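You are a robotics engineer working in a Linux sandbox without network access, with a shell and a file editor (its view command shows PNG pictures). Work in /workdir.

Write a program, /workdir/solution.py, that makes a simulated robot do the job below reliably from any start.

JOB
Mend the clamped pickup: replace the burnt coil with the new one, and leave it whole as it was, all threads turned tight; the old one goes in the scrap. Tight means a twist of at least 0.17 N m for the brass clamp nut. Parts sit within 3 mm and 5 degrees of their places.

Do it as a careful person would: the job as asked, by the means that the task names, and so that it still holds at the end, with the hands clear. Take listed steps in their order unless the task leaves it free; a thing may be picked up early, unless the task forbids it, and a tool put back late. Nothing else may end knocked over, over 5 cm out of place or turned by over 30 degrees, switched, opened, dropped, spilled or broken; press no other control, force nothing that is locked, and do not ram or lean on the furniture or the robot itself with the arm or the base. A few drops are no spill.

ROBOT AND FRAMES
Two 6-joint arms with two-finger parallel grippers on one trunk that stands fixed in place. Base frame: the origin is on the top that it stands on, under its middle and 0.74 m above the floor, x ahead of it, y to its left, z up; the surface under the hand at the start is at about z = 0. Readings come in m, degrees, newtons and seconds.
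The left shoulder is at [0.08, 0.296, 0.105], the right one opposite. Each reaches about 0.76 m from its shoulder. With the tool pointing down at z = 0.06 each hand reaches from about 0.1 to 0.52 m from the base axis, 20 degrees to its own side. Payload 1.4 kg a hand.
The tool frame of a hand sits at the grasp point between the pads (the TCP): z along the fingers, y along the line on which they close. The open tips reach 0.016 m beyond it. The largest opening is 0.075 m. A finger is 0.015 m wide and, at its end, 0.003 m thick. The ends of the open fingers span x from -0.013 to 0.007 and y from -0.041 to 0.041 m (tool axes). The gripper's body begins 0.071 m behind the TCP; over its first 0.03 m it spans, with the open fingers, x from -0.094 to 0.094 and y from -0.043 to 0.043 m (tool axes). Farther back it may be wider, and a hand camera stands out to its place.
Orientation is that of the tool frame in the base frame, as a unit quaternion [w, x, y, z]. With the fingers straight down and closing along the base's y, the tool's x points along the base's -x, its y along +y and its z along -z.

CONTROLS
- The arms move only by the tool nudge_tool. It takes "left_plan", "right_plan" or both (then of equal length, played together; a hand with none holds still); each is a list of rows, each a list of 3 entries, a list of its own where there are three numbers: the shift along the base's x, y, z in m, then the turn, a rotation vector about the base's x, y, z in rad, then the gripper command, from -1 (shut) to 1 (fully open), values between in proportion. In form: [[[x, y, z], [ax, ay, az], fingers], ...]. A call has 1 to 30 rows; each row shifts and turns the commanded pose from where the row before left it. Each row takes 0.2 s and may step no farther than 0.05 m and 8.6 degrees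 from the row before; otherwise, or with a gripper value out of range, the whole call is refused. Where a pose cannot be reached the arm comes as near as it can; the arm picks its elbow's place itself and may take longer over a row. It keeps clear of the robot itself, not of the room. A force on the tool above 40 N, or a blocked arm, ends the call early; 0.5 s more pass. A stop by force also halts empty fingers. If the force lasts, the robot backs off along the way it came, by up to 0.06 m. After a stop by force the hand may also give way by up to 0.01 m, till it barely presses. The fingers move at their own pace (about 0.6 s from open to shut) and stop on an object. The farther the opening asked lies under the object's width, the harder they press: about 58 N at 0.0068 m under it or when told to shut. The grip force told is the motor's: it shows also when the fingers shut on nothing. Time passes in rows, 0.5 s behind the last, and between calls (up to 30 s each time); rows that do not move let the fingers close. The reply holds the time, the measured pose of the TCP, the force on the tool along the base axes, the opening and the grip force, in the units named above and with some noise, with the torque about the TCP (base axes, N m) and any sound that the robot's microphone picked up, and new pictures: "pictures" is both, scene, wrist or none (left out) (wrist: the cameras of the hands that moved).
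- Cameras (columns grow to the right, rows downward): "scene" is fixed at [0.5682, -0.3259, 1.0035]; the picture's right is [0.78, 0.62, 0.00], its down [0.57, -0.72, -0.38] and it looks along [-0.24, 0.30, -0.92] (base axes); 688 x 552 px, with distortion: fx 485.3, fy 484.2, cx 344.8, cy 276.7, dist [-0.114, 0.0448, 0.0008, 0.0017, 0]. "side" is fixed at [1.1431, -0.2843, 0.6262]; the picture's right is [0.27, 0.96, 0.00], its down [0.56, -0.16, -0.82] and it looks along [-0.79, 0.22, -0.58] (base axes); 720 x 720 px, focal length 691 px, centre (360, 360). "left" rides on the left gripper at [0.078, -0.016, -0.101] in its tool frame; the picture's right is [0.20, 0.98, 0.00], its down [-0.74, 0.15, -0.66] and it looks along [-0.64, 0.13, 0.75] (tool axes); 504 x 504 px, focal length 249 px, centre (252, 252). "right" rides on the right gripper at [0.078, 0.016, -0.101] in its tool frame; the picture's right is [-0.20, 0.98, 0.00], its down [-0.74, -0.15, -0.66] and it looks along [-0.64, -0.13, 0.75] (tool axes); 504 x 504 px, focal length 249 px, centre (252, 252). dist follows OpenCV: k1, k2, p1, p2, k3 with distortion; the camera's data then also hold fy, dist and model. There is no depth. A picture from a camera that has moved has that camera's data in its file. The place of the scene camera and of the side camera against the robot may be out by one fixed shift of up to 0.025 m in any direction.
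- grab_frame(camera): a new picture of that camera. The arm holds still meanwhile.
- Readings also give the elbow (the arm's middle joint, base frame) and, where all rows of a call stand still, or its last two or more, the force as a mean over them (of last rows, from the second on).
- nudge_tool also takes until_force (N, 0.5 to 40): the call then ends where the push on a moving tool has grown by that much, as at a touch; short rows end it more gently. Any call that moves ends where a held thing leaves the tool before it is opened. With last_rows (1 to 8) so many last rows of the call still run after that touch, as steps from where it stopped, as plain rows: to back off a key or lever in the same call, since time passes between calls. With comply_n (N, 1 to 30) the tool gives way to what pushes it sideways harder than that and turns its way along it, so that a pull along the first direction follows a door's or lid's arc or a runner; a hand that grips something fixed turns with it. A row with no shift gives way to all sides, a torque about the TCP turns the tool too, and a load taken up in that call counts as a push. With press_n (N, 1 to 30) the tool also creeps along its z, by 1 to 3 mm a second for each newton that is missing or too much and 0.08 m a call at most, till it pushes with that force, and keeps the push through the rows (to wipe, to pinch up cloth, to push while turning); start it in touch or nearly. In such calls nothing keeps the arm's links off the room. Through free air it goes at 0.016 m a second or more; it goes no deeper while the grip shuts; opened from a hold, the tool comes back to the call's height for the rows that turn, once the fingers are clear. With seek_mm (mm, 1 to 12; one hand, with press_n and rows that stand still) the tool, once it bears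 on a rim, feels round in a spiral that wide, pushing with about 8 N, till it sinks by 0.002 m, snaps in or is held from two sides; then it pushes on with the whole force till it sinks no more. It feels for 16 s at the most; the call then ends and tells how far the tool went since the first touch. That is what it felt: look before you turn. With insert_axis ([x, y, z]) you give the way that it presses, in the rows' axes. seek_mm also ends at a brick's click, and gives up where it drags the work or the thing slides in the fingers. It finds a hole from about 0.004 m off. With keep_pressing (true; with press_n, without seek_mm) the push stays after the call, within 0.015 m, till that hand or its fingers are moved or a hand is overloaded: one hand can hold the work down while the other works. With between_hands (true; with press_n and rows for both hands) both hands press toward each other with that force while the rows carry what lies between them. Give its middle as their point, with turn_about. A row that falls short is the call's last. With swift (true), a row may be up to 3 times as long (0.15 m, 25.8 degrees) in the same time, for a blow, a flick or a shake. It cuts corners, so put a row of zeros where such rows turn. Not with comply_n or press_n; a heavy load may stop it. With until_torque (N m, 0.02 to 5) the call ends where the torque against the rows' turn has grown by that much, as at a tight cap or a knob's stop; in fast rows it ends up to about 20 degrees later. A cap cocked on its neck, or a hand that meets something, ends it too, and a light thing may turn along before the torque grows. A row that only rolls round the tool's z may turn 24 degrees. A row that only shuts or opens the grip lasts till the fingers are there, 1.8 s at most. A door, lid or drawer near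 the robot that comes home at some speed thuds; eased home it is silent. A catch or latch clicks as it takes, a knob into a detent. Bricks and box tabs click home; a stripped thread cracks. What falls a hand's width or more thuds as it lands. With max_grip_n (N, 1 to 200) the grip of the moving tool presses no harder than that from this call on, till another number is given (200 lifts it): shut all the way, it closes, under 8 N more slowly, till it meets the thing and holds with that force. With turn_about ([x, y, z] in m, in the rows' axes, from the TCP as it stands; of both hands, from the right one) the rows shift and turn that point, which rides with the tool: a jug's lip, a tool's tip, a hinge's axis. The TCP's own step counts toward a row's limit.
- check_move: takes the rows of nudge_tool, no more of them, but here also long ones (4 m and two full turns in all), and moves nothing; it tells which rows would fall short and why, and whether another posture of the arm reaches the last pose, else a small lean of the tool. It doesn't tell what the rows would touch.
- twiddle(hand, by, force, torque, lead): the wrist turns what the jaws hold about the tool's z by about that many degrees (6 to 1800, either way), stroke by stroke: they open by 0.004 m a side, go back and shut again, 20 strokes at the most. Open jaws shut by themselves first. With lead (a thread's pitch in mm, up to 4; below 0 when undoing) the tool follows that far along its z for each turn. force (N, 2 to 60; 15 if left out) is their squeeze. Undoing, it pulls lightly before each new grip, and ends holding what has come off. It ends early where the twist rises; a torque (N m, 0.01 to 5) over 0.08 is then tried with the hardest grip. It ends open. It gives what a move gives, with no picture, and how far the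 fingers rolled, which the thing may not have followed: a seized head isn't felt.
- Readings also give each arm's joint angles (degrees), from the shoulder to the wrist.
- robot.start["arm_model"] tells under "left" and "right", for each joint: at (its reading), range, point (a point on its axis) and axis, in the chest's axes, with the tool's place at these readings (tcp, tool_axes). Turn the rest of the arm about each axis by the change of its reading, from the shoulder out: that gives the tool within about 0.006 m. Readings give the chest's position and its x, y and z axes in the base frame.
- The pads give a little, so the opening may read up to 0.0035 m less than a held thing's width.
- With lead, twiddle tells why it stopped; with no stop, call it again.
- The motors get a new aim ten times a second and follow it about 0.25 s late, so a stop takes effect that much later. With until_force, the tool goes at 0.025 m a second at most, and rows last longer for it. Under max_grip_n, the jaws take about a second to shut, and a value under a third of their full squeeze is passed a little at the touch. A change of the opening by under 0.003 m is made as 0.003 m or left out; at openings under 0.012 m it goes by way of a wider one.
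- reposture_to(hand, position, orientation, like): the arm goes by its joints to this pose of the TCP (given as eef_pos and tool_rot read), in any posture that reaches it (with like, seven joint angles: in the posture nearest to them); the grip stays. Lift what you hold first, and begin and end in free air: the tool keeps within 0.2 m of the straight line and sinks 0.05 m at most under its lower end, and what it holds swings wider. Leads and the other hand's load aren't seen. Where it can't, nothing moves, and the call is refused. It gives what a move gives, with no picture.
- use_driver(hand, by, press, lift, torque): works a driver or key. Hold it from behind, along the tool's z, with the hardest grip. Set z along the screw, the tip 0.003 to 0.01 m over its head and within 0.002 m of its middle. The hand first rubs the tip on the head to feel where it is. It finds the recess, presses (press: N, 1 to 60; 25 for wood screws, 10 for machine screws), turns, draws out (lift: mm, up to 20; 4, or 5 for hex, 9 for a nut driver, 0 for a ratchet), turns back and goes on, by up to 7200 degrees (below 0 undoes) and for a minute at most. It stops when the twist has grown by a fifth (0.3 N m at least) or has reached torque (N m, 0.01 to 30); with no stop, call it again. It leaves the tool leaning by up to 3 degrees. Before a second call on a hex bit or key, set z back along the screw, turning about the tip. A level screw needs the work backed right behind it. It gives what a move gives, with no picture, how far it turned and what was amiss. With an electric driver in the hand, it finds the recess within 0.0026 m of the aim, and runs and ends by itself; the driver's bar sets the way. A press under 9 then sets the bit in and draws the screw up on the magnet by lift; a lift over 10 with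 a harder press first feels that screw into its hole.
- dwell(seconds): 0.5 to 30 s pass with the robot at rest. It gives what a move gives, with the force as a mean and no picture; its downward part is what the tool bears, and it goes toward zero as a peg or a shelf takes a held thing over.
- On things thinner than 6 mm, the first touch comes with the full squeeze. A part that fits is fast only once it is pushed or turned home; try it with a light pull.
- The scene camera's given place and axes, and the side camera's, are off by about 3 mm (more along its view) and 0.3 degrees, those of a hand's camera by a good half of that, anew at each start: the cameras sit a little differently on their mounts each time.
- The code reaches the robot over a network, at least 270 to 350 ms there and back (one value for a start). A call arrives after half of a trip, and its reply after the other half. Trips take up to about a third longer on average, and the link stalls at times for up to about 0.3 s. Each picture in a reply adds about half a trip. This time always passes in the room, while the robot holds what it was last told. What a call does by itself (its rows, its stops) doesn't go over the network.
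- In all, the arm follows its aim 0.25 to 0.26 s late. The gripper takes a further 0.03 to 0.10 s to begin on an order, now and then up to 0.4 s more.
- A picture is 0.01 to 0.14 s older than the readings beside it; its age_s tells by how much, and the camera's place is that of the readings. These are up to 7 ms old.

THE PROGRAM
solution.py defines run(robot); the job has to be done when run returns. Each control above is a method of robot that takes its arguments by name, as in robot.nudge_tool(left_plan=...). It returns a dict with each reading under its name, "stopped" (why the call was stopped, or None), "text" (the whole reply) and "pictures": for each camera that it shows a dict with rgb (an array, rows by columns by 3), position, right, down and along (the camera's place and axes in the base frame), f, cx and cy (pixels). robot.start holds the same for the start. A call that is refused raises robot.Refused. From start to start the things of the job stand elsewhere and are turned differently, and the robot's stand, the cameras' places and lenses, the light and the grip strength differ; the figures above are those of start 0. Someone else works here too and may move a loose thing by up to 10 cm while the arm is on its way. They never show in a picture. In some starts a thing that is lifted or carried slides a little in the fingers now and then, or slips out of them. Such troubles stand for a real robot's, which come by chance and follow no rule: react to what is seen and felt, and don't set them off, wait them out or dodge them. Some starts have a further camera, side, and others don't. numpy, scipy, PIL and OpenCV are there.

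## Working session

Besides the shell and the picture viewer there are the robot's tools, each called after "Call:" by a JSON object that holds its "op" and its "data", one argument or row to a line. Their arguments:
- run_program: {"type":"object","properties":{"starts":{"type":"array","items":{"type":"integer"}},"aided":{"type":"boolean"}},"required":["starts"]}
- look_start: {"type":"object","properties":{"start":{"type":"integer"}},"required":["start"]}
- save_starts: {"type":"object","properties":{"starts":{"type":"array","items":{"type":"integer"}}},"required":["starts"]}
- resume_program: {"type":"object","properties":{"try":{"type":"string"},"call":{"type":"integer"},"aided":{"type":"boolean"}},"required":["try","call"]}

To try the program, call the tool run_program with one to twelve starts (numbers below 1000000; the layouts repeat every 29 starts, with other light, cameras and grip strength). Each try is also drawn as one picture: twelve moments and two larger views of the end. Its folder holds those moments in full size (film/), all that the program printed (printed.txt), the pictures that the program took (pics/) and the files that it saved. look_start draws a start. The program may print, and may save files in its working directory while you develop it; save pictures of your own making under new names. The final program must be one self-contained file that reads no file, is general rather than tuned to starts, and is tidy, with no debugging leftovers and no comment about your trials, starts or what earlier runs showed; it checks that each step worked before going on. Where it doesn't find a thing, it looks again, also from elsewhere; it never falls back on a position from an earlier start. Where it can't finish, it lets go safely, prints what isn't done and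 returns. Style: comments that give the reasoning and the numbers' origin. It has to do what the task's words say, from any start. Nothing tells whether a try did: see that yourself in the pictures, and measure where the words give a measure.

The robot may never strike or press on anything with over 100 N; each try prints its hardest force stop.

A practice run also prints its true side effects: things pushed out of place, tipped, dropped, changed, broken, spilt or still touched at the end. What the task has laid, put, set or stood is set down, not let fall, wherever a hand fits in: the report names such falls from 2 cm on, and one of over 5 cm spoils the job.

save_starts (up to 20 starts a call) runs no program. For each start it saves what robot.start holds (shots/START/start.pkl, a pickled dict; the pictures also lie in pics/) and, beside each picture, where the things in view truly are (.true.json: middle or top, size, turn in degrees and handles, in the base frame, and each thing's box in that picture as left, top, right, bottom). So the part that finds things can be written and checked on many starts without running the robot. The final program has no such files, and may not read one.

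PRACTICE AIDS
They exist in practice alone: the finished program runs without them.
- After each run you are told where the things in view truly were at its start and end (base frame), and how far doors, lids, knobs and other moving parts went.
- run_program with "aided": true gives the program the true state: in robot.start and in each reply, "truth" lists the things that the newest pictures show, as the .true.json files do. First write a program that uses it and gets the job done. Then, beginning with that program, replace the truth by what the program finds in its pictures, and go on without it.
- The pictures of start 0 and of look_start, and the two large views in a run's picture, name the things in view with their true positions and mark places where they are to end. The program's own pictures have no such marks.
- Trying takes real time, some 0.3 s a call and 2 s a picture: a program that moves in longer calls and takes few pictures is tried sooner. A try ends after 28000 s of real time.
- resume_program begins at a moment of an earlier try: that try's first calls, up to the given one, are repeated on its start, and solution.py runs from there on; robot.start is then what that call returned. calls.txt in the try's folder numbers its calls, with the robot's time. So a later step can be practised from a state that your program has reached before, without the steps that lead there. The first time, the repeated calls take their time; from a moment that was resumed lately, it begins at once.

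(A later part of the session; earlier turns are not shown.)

```bash
cd /workdir && ls && wc -l src/* && cat build.py && cat stub_full.py && cat dev2.py
```

```text
__pycache__
ba.py
build.py
cal.pkl
col.py
dev.py
dev2.py
drops.json
ed.py
faces.pkl
fing.py
fing2.py
fing3.py
fing4.py
geo.py
kin0.py
lay.py
lay2.py
lg.sh
lib.py
mont.py
ortho.py
pics
rep.py
resume.json
runs
seated.pkl
shots
show.py
sol_019.py
sol_029.py
solution.py
src
src_015
src_018
src_029
start0
stub_drops.py
stub_full.py
stub_inject.py
stub_resume.py
t1.py
t10.py
t11.py
t12.py
t13.py
t2.py
t3.py
t4.py
t5.py
t6.py
t7.py
t8.py
t9.py
tv.py
v
   12 src/a_head.py
  204 src/b_geometry.py
  101 src/c_things.py
  184 src/d_vision.py
  247 src/e_arm.py
  981 src/f_job.py
 1729 total
import glob,re
text=''.join(open(f).read() for f in sorted(glob.glob('/workdir/src/[a-z]_*.py')))
text=re.sub(r'    def note\(self, \*args\):\n        pass\n\n','',text)
text=re.sub(r'^ *self\.note\(.*\n','',text,flags=re.M)
assert 'note(' not in text
text=re.sub(r'\n{4,}','\n\n\n',text)
compile(text,'solution.py','exec')
open('/workdir/solution.py','w').write(text)
print(len(text.split('\n')),'lines; longest',max(map(len,text.split('\n'))))
import sys;sys.path.insert(0,'/workdir')
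from dev2 import *
def run(robot): full(robot)
"""Development wrapper: logs, overlay pictures and state for resuming."""
import sys,glob,types,pickle,time,os
sys.path.insert(0,'/workdir')
core=types.ModuleType('core');sys.modules['core']=core
for f in sorted(glob.glob('/workdir/src/[a-z]_*.py')): exec(compile(open(f).read(),f,'exec'),core.__dict__)
from core import *
del run
np.set_printoptions(precision=1,suppress=True,linewidth=200)
def vec(M): return np.r_[M[:3,3]*1000,np.degrees(rotation_vector(M))]
LOG=None
def log(*a):
    global LOG
    if LOG is None: LOG=open('log.txt','w',buffering=1)
    print(*a,file=LOG)
class Spy:
    def __init__(s,robot,n=0): s.r=robot;s.start=robot.start;s.n=n;s.truth=[];s.k=0
    def __getattr__(s,name):
        if name=='Refused': return s.r.Refused
        def f(**k):
            r=getattr(s.r,name)(**k);s.n+=1;s.truth=r.get('truth',s.truth);fr=sys._getframe(1);who=[]
            while fr and len(who)<4:
                if fr.f_code.co_name not in('play','move'): who.append(fr.f_code.co_name)
                fr=fr.f_back
            h=k.get('hand') or ('left' if 'left_plan' in k else 'right')
            if h+'_eef_pos' in r:
                extra=[x for x in r['text'].split('\n') if not x.startswith(('left_','right_','time_s','chest','left joints','right joints'))]
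                log(f"[{s.n}] {'<'.join(who[:3])} t={r['time_s']} {h[0]} p={np.array(r[h+'_eef_pos'])*1000} F={r[h+'_contact_force']} M={r[h+'_wrist_torque']} w={r[h+'_gripper_width']} j7={r[h+'_joint angles'][6]} el={r[h+'_joint angles'][3]}",*extra)
            elif name=='check_move' and 'short' in r['text']: log(f'[{s.n}] check',r['text'][:300])
            return r
        return f
def overlay(view,shape,M,z=2):
    im=cv2.resize(view.image.astype(np.uint8)[...,::-1],None,fx=z,fy=z,interpolation=cv2.INTER_CUBIC)
    P,_=outline_of(shape,M,view.pose[:3,3]);P=moved(M,P);ok=view.clear[view.cells(P)]>0
    for a in (view.pixels(P[ok])+.5)*z-.5: cv2.circle(im,tuple(np.round(a*16).astype(int).tolist()),14,(0,0,255),-1,cv2.LINE_AA,4)
    return im[:760]
def note(job,kind,*a):
    spy=job.robot;os.makedirs('dbg',exist_ok=True)
    if kind=='error': log('      error',np.r_[a[0][:3]*1000,np.degrees(a[0][3:])])
    elif kind=='map':
        (m,b),away,used=a;im=np.zeros(m.shape+(3,),np.uint8);im[m]=(0,160,0);im[b]=(80,40,160);im[~away]//=2;im[used]=255
        cv2.imwrite(f'dbg/{spy.n:04d}_map.png',cv2.resize(im[::-1,::-1],None,fx=3,fy=3,interpolation=cv2.INTER_NEAREST))
    elif kind=='say': log('     ',*a)
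    else:
        thing,view,pose,match=a
        log(f'   [{spy.n}] {kind} {thing.name}{"" if thing.upright else " SIDE" if thing.sideways else " OVER"} {match:.2f} at {pose[:3,3]*1000} yaw {yaw_of(pose):.1f} tilt {tilt_of(pose):.1f}'+(f' rel {vec(inv(job.jig.pose)@pose)}' if kind=='fitted' else ''))
        cv2.imwrite(f'dbg/{spy.n:04d}_{kind}_{thing.name.replace(" ","")}.jpg',overlay(view,job.jig_shape() if thing is job.jig else thing.shape,pose),[1,88])
Job.note=note
View.__getstate__=lambda s:{k:(v.astype(np.uint8) if k=='image' else v) for k,v in s.__dict__.items() if k not in('edge_maps','colours')}
def _set(s,d): s.__dict__.update(d);s.image=s.image.astype(np.float32)
View.__setstate__=_set
def save(job,tag=''):
    spy=job.robot;job.robot=None
    for a in job.arms:a.robot=None
    pickle.dump(job,open(f'state_{spy.n}.pkl','wb'));log(f'=== state {spy.n} {tag}');job.robot=spy
    for a in job.arms:a.robot=spy
def load(robot,run,n):
    job=pickle.load(open(f'/workdir/runs/{run}/state_{n}.pkl','rb'));spy=job.robot=Spy(robot,n)
    for a in job.arms:a.robot=spy;a.limits[0,2]=LEAST_BEND
    job.__dict__.setdefault('cameras',['scene']);job.__dict__.setdefault('jig_slid',False)
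    for t,S in((job.jig,[JIG]),(job.tray,[TRAY]),(job.burnt,COILS),(job.coil,COILS),(job.cover,COVERS),(job.bar,BARS),(job.nuts[0],NUTS),(job.nuts[1],NUTS)):
        k=[x is t.shape for x in t.shapes].index(True) if hasattr(t,'shapes') else 0
        t.shapes=S;t.lie(S[k])
    return job
def tell(job,*names):
    for t in job.robot.truth:
        if any(n in t['name'] for n in names): log('      truth',t['name'],t.get('centre'),t['yaw'],t.get('tilt'),t.get('size'))
def full(robot,job=None,first=0,last=99):
    job=job or Job(Spy(robot))
    try:
        for k,(name,step,*parts) in enumerate(job.steps()):
            if first<=k<=last: job.step=k;job.attempt(step,*parts);tell(job,'jig',*[p.name.split()[-1] for p in parts]);save(job,f'{k} {name}')
        print('done')
    except Exception as e:
        import traceback;log(traceback.format_exc());print('FAILED',name,repr(e))
    job.withdraw()
def inject(seed,p=0.4):
    """Practice only: let held parts fall at random moments."""
    rng=np.random.default_rng(seed);play=Arm.play;done=set()
    def f(arm,rows,**o):
        who=sys._getframe(2).f_code.co_name;job=f.job;key=(getattr(job,'step',0),)
        if arm.held and who=='travel' and key not in done and rng.random()<p:
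            done.add(key);k=int(rng.integers(1,len(rows)+1));play(arm,rows[:k],**o);log(f'DROP {arm.held.name} from',(arm.pose@arm.grasp)[:3,3]*1000)
            arm.opening=arm.held.width+0.008;play(arm,[arm.row()]*3);arm.opening=0;name=arm.held.name.split()[-1]
            try: return play(arm,[arm.row()]*4)
            finally: arm.robot.grab_frame(camera='scene');tell(job,name,'jig')
        return play(arm,rows,**o)
    Arm.play=f;return f
```

```bash
cd /workdir && cat src/a_head.py src/b_geometry.py src/c_things.py
```

```text
"""Replace the burnt coil of the clamped pickup."""

import re
from contextlib import suppress
from functools import cached_property

import cv2
import numpy as np
from scipy.optimize import least_squares
from scipy.spatial.transform import Rotation


# ---------------------------------------------------------------- frames
# Poses are 4 x 4 matrices, lengths are in metres, and angles are in degrees unless
# they belong to a rotation vector.

inv, norm = np.linalg.inv, np.linalg.norm
UP = np.array([0.0, 0.0, 1.0])


def rotation(vector):
    return Rotation.from_rotvec(vector).as_matrix()


def rotation_vector(matrix):
    return Rotation.from_matrix(matrix[..., :3, :3]).as_rotvec()


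def frame(place=(0, 0, 0), axes=None):
    pose = np.eye(4)
    pose[:3, 3] = place
    if axes is not None:
        pose[:3, :3] = axes
    return pose


def level(x=0.0, y=0.0, z=0.0, yaw=0.0):
    return frame((x, y, z), rotation(UP * np.radians(yaw)))


def lifted(pose, height):
    return level(z=height) @ pose


def moved(pose, points):
    return np.asarray(points) @ pose[:3, :3].T + pose[:3, 3]


def twist(six):
    return frame(six[:3], rotation(six[3:]))


def untwist(pose):
    return np.r_[pose[:3, 3], rotation_vector(pose)]


def yaw_of(pose):
    return np.degrees(np.arctan2(pose[1, 0], pose[0, 0]))


def tilt_of(pose):
    return np.degrees(np.arccos(np.clip(pose[2, 2], -1, 1)))


def wrapped(angle, period=360):
    return (angle + period / 2) % period - period / 2


def spread(across, height, tilt, yaw):
    """Standard deviations of a pose in its own axes, from millimetres and degrees."""
    return np.r_[np.ones(2) * across / 1000, height / 1000, np.radians(np.r_[np.ones(2) * tilt, yaw])]


def steps(reach, step):
    return np.arange(-(reach // step), reach // step + 1) * step


def grid(*axes):
    return np.stack(np.meshgrid(*axes, indexing="ij"), axis=-1)


# ---------------------------------------------------------------- shapes

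class Block:
    """An upright prism with a rounded rectangle for its outline; a flat mark if it has no height.

    `edges` names the edges that show well in pictures: (t)op rim, (b)ottom rim, (s)ides.
    A block without any is only a bounding box.
    """

    def __init__(self, length, width, corner, bottom, top, x=0.0, y=0.0, fillet=0.0, edges="tb"):
        self.bottom, self.top, self.fillet, self.edges = bottom, top, fillet, edges
        self.centre, self.size = np.array([x, y]), np.array([length, width])
        half = self.size / 2 - corner
        points, normals = [], []
        for quarter, signs in enumerate(((1, 1), (-1, 1), (-1, -1), (1, -1))):
            count = max(3, round(corner / 0.001)) if corner else 0
            for angle in (quarter + (np.arange(count) + 0.5) / max(count, 1)) * np.pi / 2:
                normals.append(np.array([np.cos(angle), np.sin(angle)]))
                points.append(half * signs + corner * normals[-1])
            normal = np.array(((0, 1), (-1, 0), (0, -1), (1, 0))[quarter], float)
            side = 2 * half[quarter % 2]
            count = round(side / 0.002)
            for along in (np.arange(count) + 0.5) / max(count, 1) * side:
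                normals.append(normal)
                points.append(half * signs + corner * normal + along * np.array([-normal[1], normal[0]]))
        self.points = np.c_[np.array(points) + self.centre, np.zeros(len(points))]
        self.normals = np.c_[np.array(normals), np.zeros(len(points))]
        angles = np.arange(16) * np.pi / 8
        around = np.c_[np.cos(angles), np.sin(angles)]
        self.planes = np.r_[np.c_[around, np.zeros(16)], [UP, -UP]]
        self.offsets = np.r_[abs(around) @ half + corner + around @ self.centre, top, -bottom]

    def outline(self, eye):
        """Points on the edges that face the eye, and the edges' directions there."""
        facing = np.sum((eye - self.points) * self.normals, axis=1) > 0
        tangents = np.cross(UP, self.normals)
        points, directions = [np.zeros((0, 3))], [np.zeros((0, 3))]
        if "t" in self.edges:
            # A rounded rim shows where the ray grazes it, or half way round on the near side.
            core = self.points + self.top * UP - self.fillet * (self.normals + UP)
            out = np.where(facing[:, None], self.normals + UP, np.cross(tangents, eye - core))
            shown = facing | (eye[2] > self.top)
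            points.append((core + self.fillet * out / norm(out, axis=1, keepdims=True))[shown])
            directions.append(tangents[shown])
        if "b" in self.edges:
            shown = facing | (eye[2] < self.bottom)
            points.append(self.points[shown] + self.bottom * UP)
            directions.append(-tangents[shown])
        if "s" in self.edges:
            radius, away = self.size[0] / 2, eye[:2] - self.centre
            heights = np.arange(self.bottom + 0.002, self.top - 0.001, 0.002)
            for sign in (-1, 1) if norm(away) > 2 * radius else ():
                angle = np.arctan2(away[1], away[0]) + sign * np.arccos(radius / norm(away))
                flank = self.centre + radius * np.array([np.cos(angle), np.sin(angle)])
                points.append(np.c_[np.tile(flank, (len(heights), 1)), heights])
                directions.append(np.tile(-sign * UP, (len(heights), 1)))
        return np.vstack(points), np.vstack(directions)

    def hides(self, eye, points, margin):
        """Which of the points lie behind this block, grown by `margin`."""
        if self.top == self.bottom or not self.edges:
            return np.zeros(len(points), bool)
        slope = (points - eye) @ self.planes.T
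        reach = (self.offsets + margin - self.planes @ eye) / np.where(slope == 0, 1e-12, slope)
        return np.where(slope < 0, reach, 0).max(axis=1) < np.where(slope >= 0, reach, 1).min(axis=1)

    def headroom(self, points):
        """Height of the points over this block, taken 4 mm too wide."""
        over = (abs(points[..., :2] - self.centre) < self.size / 2 + 0.004).all(axis=-1)
        return np.where(over, points[..., 2] - self.top, np.inf)


class Wire:
    """A chain of straight edges that hides nothing."""

    def __init__(self, corners):
        pairs = list(zip(corners[:-1], corners[1:]))
        pieces = [np.linspace(a, b, 3 + int(norm(b - a) / 0.002))[1:-1] for a, b in pairs]
        self.points = np.vstack(pieces)
        self.directions = np.vstack([np.tile((b - a) / norm(b - a), (len(piece), 1))
                                     for (a, b), piece in zip(pairs, pieces)])

    def outline(self, eye):
        return self.points, self.directions

    def hides(self, eye, points, margin):
        return np.zeros(len(points), bool)


class Placed:
    """A block set at a pose."""

    def __init__(self, block, pose):
        self.block, self.pose, self.back = block, pose, inv(pose)

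    def outline(self, eye):
        points, directions = self.block.outline(moved(self.back, eye))
        return moved(self.pose, points), directions @ self.pose[:3, :3].T

    def hides(self, eye, points, margin):
        return self.block.hides(moved(self.back, eye), moved(self.back, points), margin)

    def headroom(self, points):
        return self.block.headroom(moved(self.back, points))


def placed(shape, pose):
    return [Placed(block, pose) for block in shape]


def disc(diameter, bottom, top=None, x=0.0, edges="t", fillet=0.0):
    return Block(diameter, diameter, diameter / 2, bottom, bottom if top is None else top, x, 0.0, fillet, edges)


def on_side(block):
    """The shape of a block that lies on its long side."""
    length, width = block.size
    return [Block(length, block.top, 0, 0, width, edges=""),
            Placed(block, frame((0, block.top / 2, width / 2), rotation([np.pi / 2, 0, 0])))]


def outline_of(shape, pose, eye, others=()):
    """The edge points of a shape, in its own frame, that neither it nor the other blocks hide."""
    own_eye = moved(inv(pose), eye)
    pieces = [block.outline(own_eye) for block in shape]
    points, directions = (np.vstack(arrays) for arrays in zip(*pieces))
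    owner = np.repeat(np.arange(len(shape)), [len(piece[0]) for piece in pieces])
    hidden = np.zeros(len(points), bool)
    for index, block in enumerate(shape):
        hidden |= block.hides(own_eye, points, -0.0005) & (owner != index)
    for block in others:
        hidden |= block.hides(eye, moved(pose, points), 0.0005)
    return points[~hidden], directions[~hidden]


# ---------------------------------------------------------------- the things of the job
# Sizes are those of the parts as the hand cameras show them. Each shape has its origin
# under its middle and its length along x.

STUD_X, STUD_TOP = 0.062, 0.066
PIN_X, PIN_TOP = 0.025, 0.037
BOARD_TOP, TRAY_FLOOR, TRAY_RIM = 0.009, 0.004, 0.025
PITCH = 0.001  # rise of a nut in one turn
THREAD_LENGTH = 0.006  # a nut that has risen so far is free


# Colours are tests on View.colours, in which the mat is (0, 0, 1).
def mat(red, blue, light):
    return (np.hypot(red, blue) < 0.075) & (light > 0.4) & (light < 1.6)


def board(red, blue, light):
    return (abs(red - 0.5) < 0.17) & (abs(blue - 0.08) < 0.06) & (light > 0.5)


def not_bench(red, blue, light):
    return ~mat(red, blue, light) & ~board(red, blue, light)


def orange(red, blue, light):
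    return (red > np.where(light > 1.35, 0.27, 0.45)) & (blue < -0.04 - 0.12 * red) & (blue > -red)


def scorched(red, blue, light):
    return (red > 0.2) & (red < 0.65) & (abs(blue + 0.02) < 0.15) & (light < 1.1)


def cream(red, blue, light):
    return (abs(red - 0.14) < 0.1) & (abs(blue + 0.06) < 0.17) & (light > 1.15)


def blue_paint(red, blue, light):
    return blue - red > 0.15


def brass(red, blue, light):
    return (blue < -0.25) & (red < -blue)


def red_plastic(red, blue, light):
    return (red > 0.68) & (abs(blue) < 0.13)


class Thing:
    """A thing of the job and what is believed about it.

    `shapes` are the ways it can lie, the upright one first. `seat` is its place in the jig's
    frame, and `entry` how far over that it first meets the pins, the coil or the studs.
    """

    def __init__(self, name, shapes, colour, seat=(0, 0, 0), entry=0.0):
        self.name, self.shapes, self.colour = name, shapes, colour
        self.seat, self.entry = frame(seat), entry
        self.pose = None
        self.grip = None  # the tool's pose in its frame when it was last taken
        self.astray = False  # dropped, or not found where it was put, and not held since
        self.lie(shapes[0])

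    def lie(self, shape):
        self.shape, self.upright = shape, shape is self.shapes[0]
        (self.length, self.width), self.height = shape[0].size, shape[0].top
        self.round, self.sideways = self.length == self.width, self.height > self.width

    def lies_under(self, pose, margin):
        x, y, _ = abs(moved(inv(self.pose), pose[:3, 3]))
        return x < self.length / 2 + margin and y < self.width / 2 + margin

    def corners(self):
        return grid([-self.length / 2, self.length / 2], [-self.width / 2, self.width / 2],
                    [0, self.height]).reshape(-1, 3)


def pole_marks(height):
    return [disc(0.0047, height, x=0.01 * (index - 2.5)) for index in range(6)]


# The jig's sides mirror the mat, so only its top rim is of use.
JIG = [Block(0.1591, 0.0689, 0, 0, 0.018, fillet=0.001, edges="t"),
       *(disc(0.005, 0.018, STUD_TOP, x, "ts") for x in (-STUD_X, STUD_X))]
MAGNETS = [Block(0.0884, 0.0157, 0, 0.018, 0.025, y=y, edges="t") for y in (-0.0116, 0.0116)]
PINS = [disc(0.0033, 0.025, PIN_TOP, x, "ts") for x in (-PIN_X, PIN_X)]
COIL = [Block(0.080, 0.0304, 0.0152, 0, 0.0133), *pole_marks(0.0133)]
COVER = [Block(0.0882, 0.038, 0.0062, 0, 0.0178, fillet=0.0003), *pole_marks(0.0178)]
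OVERTURNED_COVER = [COVER[0], Block(0.0822, 0.032, 0.0035, 0.0178, 0.0178, edges="t")]
BAR = [Block(0.148, 0.0218, 0.0053, 0.0006, 0.0105, fillet=0.0007),
       *(disc(0.0078, 0.0105, x=x) for x in (-STUD_X, STUD_X))]
NUT = [disc(0.0244, 0.0002, 0.0123, edges="tb", fillet=0.0006), disc(0.006, 0.0123)]
TRAY = [Block(0.150, 0.110, 0.012, 0, TRAY_RIM)]

# The ways a dropped part may come to lie. All but the cover are the same on both faces.
COILS = [COIL, on_side(COIL[0])]
COVERS = [COVER, on_side(COVER[0]), OVERTURNED_COVER]
BARS = [BAR, on_side(BAR[0])]
NUTS = [NUT, on_side(disc(0.0244, 0, 0.0123, edges="tbs"))]
```

```bash
cd /workdir && cat src/e_arm.py
```

```text
# ---------------------------------------------------------------- an arm

FULL_OPENING, FULL_GRIP = 0.075, 200
TIP = 0.016  # how far the fingertips reach beyond the TCP
ROW_TURN = np.radians(8.3)  # just under the limit for a row
DOWN = frame(axes=np.diag([-1.0, 1.0, -1.0]))
LEAST_BEND = 29  # the elbow is straight at 14 degrees; near that, its friction reads as a force of 40 N

# Corners of a shut finger's outline in the tool frame: inner edge (0, 1), tip (2), outer edge (3),
# and where that ends on the finger nearer to the camera (4) and on the farther one (5).
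FINGER = np.array([[-48.6, 3.0, -27.7], [-12.5, 0.8, 12.3], [4.0, 4.1, 16.8],
                   [4.1, 8.8, -10.1], [6.4, 24.1, -51.9], [0.6, 27.9, -44.1]]) / 1000
BODY_ROW = 345  # the gripper's body fills a hand picture from this row down


def hand_points(opening):
    """Points in the tool frame that outline the fingers and the gripper's body."""
    half = opening / 2
    finger = np.r_[np.linspace([-0.013, half + 0.003, TIP], [-0.072, half + 0.02, -0.055], 10),
                   np.linspace([0.007, half + 0.004, TIP], [0.005, half + 0.009, -0.01], 4),
                   np.linspace([0.005, half + 0.009, -0.01], [0.008, half + 0.028, -0.05], 6)]
    body = grid(np.linspace(-0.094, 0.094, 11), [-0.043, 0, 0.043], [-0.071, -0.1]).reshape(-1, 3)
    return np.r_[finger, finger * [1, -1, 1], body]


class Mishap(Exception):
    """A step did not work out; it may be tried again."""


class Arm:
    """One arm with its gripper and camera.

    The joints read a few degrees off. `offsets` holds the estimate of that, and all poses
    that go in and out of this class are corrected by it.
    """

    def __init__(self, robot, side):
        self.robot, self.side, self.reply = robot, side, robot.start
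        model = robot.start["arm_model"][side]
        chest = frame(robot.start["chest position"], np.transpose(robot.start["chest axes"]))
        self.moving = np.ptp(model["range"], axis=1) > 0
        axes = np.array(model["axis"])[self.moving] @ chest[:3, :3].T
        self.axes = axes / norm(axes, axis=1, keepdims=True)
        self.pivots = moved(chest, model["point"])[self.moving]
        self.rest = np.array(model["at"])[self.moving]
        self.rest_pose = chest @ frame(model["tcp"], rotation(rotation_vector(np.transpose(model["tool_axes"]))))
        self.limits = np.array(model["range"])[self.moving].T
        self.limits[0, 2] = LEAST_BEND
        self.offsets = np.zeros(6)
        self.calibrated = False
        self.mount = inv(self.read_pose) @ camera_pose(robot.start["pictures"][side])
        self.mount_checks = []
        self.aim = self.read_pose
        self.opening = self.reading("gripper_width")
        self.home = self.angles
        self.held = self.grasp = None  # the thing in the fingers and its pose in the tool frame

    def reading(self, name):
        return self.reply[f"{self.side}_{name}"]

    @property
    def angles(self):
        return np.array(self.reading("joint angles"))[self.moving]

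    @property
    def read_pose(self):
        return frame(self.reading("eef_pos"), Rotation.from_quat(np.roll(self.reading("tool_rot"), -1)).as_matrix())

    @property
    def pose(self):
        return self.corrected(self.read_pose, self.angles, self.offsets)

    def corrected(self, read_pose, angles, offsets):
        (plain, true), _ = self.forward(np.array([angles, angles + offsets]))
        return true @ inv(plain) @ read_pose

    def forward(self, angles):
        """Tool poses and their Jacobians for rows of joint angles."""
        poses = np.tile(np.eye(4), (len(angles), 1, 1))
        link, axes, pivots = poses.copy(), [], []
        for axis, pivot, turn in zip(self.axes, self.pivots, np.radians(angles - self.rest).T):
            axes.append(poses[:, :3, :3] @ axis)
            pivots.append(poses[:, :3, :3] @ pivot + poses[:, :3, 3])
            link[:, :3, :3] = rotation(turn[:, None] * axis)
            link[:, :3, 3] = pivot - link[:, :3, :3] @ pivot
            poses = poses @ link
        poses = poses @ self.rest_pose
        columns = [np.c_[np.cross(axis, poses[:, :3, 3] - pivot), axis] for axis, pivot in zip(axes, pivots)]
        return poses, np.stack(columns, axis=2)

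    def solve(self, goals, margin=4.0):
        """Joint angles for tool poses, and whether each is reached `margin` degrees inside the limits."""
        goals = np.asarray(goals)
        # Start facing the goal, with the wrist's last two joints in the middle of their ranges.
        angles = np.tile(np.r_[self.rest[:4], 90, 0], (len(goals), 1))
        away, at_rest = goals[:, :2, 3] - self.pivots[0, :2], self.rest_pose[:2, 3] - self.pivots[0, :2]
        angles[:, 0] += np.degrees(np.arctan2(away[:, 1], away[:, 0]) - np.arctan2(at_rest[1], at_rest[0])) * self.axes[0, 2]
        weights = np.repeat([1, 0.15], 3)  # a radian counts as much as the hand is long
        for _ in range(30):
            poses, slopes = self.forward(angles + self.offsets)
            turn = Rotation.from_matrix(goals[:, :3, :3] @ poses[:, :3, :3].transpose(0, 2, 1)).as_rotvec()
            error, slopes = np.c_[goals[:, :3, 3] - poses[:, :3, 3], turn] * weights, slopes * weights[:, None]
            if abs(error).max() < 2e-5:
                break
            across = slopes.transpose(0, 2, 1)
            change = np.degrees(np.linalg.solve(across @ slopes + 1e-4 * np.eye(6), across @ error[..., None])[..., 0])
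            change /= np.maximum(1, abs(change).max(axis=1, keepdims=True) / 15)
            angles = np.clip(angles + change, self.limits[0] + margin, self.limits[1] - margin)
        return angles, norm(error, axis=1) < 0.001

    def rows_to(self, goals, start, stride, swing=ROW_TURN):
        """Rows that lead the command from `start` through the goals, and the pose they end at."""
        angles, _ = self.solve(goals, 0)
        plain, true = self.forward(angles)[0], self.forward(angles + self.offsets)[0]
        rows = []
        for pose in plain @ inv(true) @ np.asarray(goals):
            shift, turn = pose[:3, 3] - start[:3, 3], rotation_vector(pose @ inv(start))
            count = int(max(norm(shift) / stride, norm(turn) / swing)) + 1
            rows += [self.row(shift / count, turn / count)] * count
            start = pose
        return rows, start

    def row(self, shift=(0, 0, 0), turn=(0, 0, 0)):
        fingers = np.clip(2 * self.opening / FULL_OPENING - 1, -1, 1)
        return [[float(value) for value in shift], [float(value) for value in turn], float(fingers)]

    def play(self, rows, **options):
        """Run rows; returns whether they were cut short."""
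        for first in range(0, len(rows), 30):
            self.reply = self.robot.nudge_tool(**{f"{self.side}_plan": rows[first:first + 30]}, **options)
            cut_short = bool(self.reply["stopped"]) or "out of reach" in self.reply["text"]
            if cut_short:
                self.aim = self.read_pose
                break
        if self.held and ("left the tool" in self.reply["text"] or self.reading("gripper_width") < 0.3 * self.held.width):
            lost, self.held = self.held, None
            lost.pose, lost.astray = None, True
            raise Mishap(f"the {lost.name} slipped out of the fingers")
        return cut_short

    def move(self, *goals, stride=0.03, bound=False, **options):
        """Move through the goals; returns whether the move was cut short.

        A free hand steps from where it is, which takes out the joints' lag. One that is `bound`
        by something fixed steps from its last command, so that the push does not build up.
        """
        rows, self.aim = self.rows_to(goals, self.aim if bound else self.read_pose, stride)
        return self.play(rows + [self.row()], **options)

    def settle(self, goal, within=0.0007):
        """Friction holds the joints off their aim, so step again by what is missing."""
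        for _ in range(4):
            if self.move(goal, stride=0.015):
                raise Mishap(f"the {self.side} hand was stopped short of its aim")
            missing = goal[:3, 3] - self.pose[:3, 3]
            if self.reading("contact_force")[2] > 10 and missing[2] < 0:  # it stands on something: ease off
                self.move(lifted(self.pose, 0.004))
                break
            if norm(missing) < within:
                break

    def route(self, goal, height):
        """Up to `height`, across on the joints' own arc, which keeps the roll in range, and down."""
        start = self.pose
        (end,), (reached,) = self.solve([goal], 0)
        if not reached:
            raise Mishap(f"the {self.side} arm cannot reach where it has to go")
        count = 2 + int(abs(end - self.angles).max() / 7)
        poses = self.forward(np.linspace(self.angles, end, count) + self.offsets)[0]
        poses[:, 2, 3] = np.linspace(max(start[2, 3], height), max(goal[2, 3], height), count)
        return [*self.drawn_in(poses[int(start[2, 3] > height):]), goal]

    def drawn_in(self, poses):
        """The poses, moved toward the shoulder where they would stretch the arm."""
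        poses = np.array(poses)
        for _ in range(8):
            stretched = self.solve(poses, 0)[0][:, 2] <= LEAST_BEND
            if not stretched.any():
                break
            poses[stretched, :2, 3] += 0.015 * (self.pivots[0, :2] - poses[stretched, :2, 3])
        return poses

    def is_clear(self, *goals):
        """The robot's own check of poses, which knows of its mast, its base and the other arm."""
        angles, _ = self.solve(goals[:1], 0)
        halfway = self.forward((angles + self.angles) / 2 + self.offsets)[0][0]  # keeps the roll's direction
        rows, _ = self.rows_to([lifted(halfway, 0.02), *goals], self.read_pose, np.inf, np.inf)
        verdict = self.robot.check_move(**{f"{self.side}_plan": rows}).get(f"{self.side} hand would fall short", "")
        return set(re.findall(r"\d+", verdict.split("(")[0])) <= {"1"}

    def travel(self, goal, height):
        self.move(*self.route(goal, height), stride=0.035)
        if self.reply["stopped"] or norm((goal - self.pose)[:3, 3]) > 0.025:  # it may trail by a centimetre
            raise Mishap(f"the {self.side} hand was stopped on its way")

    def open(self, opening):
        self.opening, self.held = min(opening, FULL_OPENING), None
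        self.play([self.row()] * 2)

    def shut(self, force):
        self.opening = 0.0
        self.play([self.row()] * 3, max_grip_n=force)
        return self.reading("gripper_width")

    def finger_outlines(self):
        """Both fingers' corners, the one on the camera's side first."""
        corners = FINGER + [0, self.reading("gripper_width") / 2, 0]
        near = np.sign(self.mount[1, 3])
        return corners[[0, 1, 2, 3, 4]] * [1, near, 1], corners[[0, 1, 2, 3, 5]] * [1, -near, 1]

    def look(self):
        picture = self.robot.grab_frame(camera=self.side)["pictures"][self.side]
        if len(self.mount_checks) < 5 and self.reading("gripper_width") > FULL_OPENING - 0.001:
            self.check_mount(View(picture, self.mount))
        pose = self.pose
        view = View(picture, pose @ self.mount)
        view.clear[BODY_ROW:] = 0
        for corners in self.finger_outlines():
            roots = [corners[4] + [0.005, 0, -0.025], corners[4] * [0, 1, 0] + [-0.07, 0, -0.07], [-0.07, corners[0, 1], -0.05]]
            view.blank(moved(pose, np.r_[corners, roots]))
        return view

    def check_mount(self, view):
        """The camera sits a millimetre or two off its given place; the open fingers show where."""
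        wires = [Wire(part) for corners in self.finger_outlines() for part in (corners[:2], corners[2:])]
        seen, match = fit(view, wires, np.eye(4), np.eye(4), spread(2, 2, 0.1, 0.1), reaches=(8, 6, 4, 3, 2, 1.5))
        if match > 0.75:
            self.mount_checks.append(self.mount[:3, 3] - seen[:3, 3])
            self.mount = frame(np.median(self.mount_checks, axis=0), self.mount[:3, :3])

    def calibrate(self, sightings):
        """Find the joint offsets with which all sightings show one level thing standing on the bench.

        A sighting is the read pose, the joint angles and the thing's pose in the tool frame.
        Backlash leaves about 1.2 mm and 0.5 degrees unexplained; offsets are about 2 degrees.
        """
        def misfit(values):
            errors = [untwist(inv(self.corrected(read_pose, angles, values[:6])) @ level(*values[6:8], 0, values[8]) @ inv(seen))
                      / spread(1.2, 1.2, 0.5, 0.5) for read_pose, angles, seen in sightings]
            return np.concatenate(errors + [values[:6] / 2])

        first = sightings[0][0] @ sightings[0][2]
        values = least_squares(misfit, np.r_[self.offsets, first[:2, 3], yaw_of(first)], loss="soft_l1", f_scale=2).x
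        self.offsets = values[:6]
        return level(*values[6:8], 0, values[8])
```

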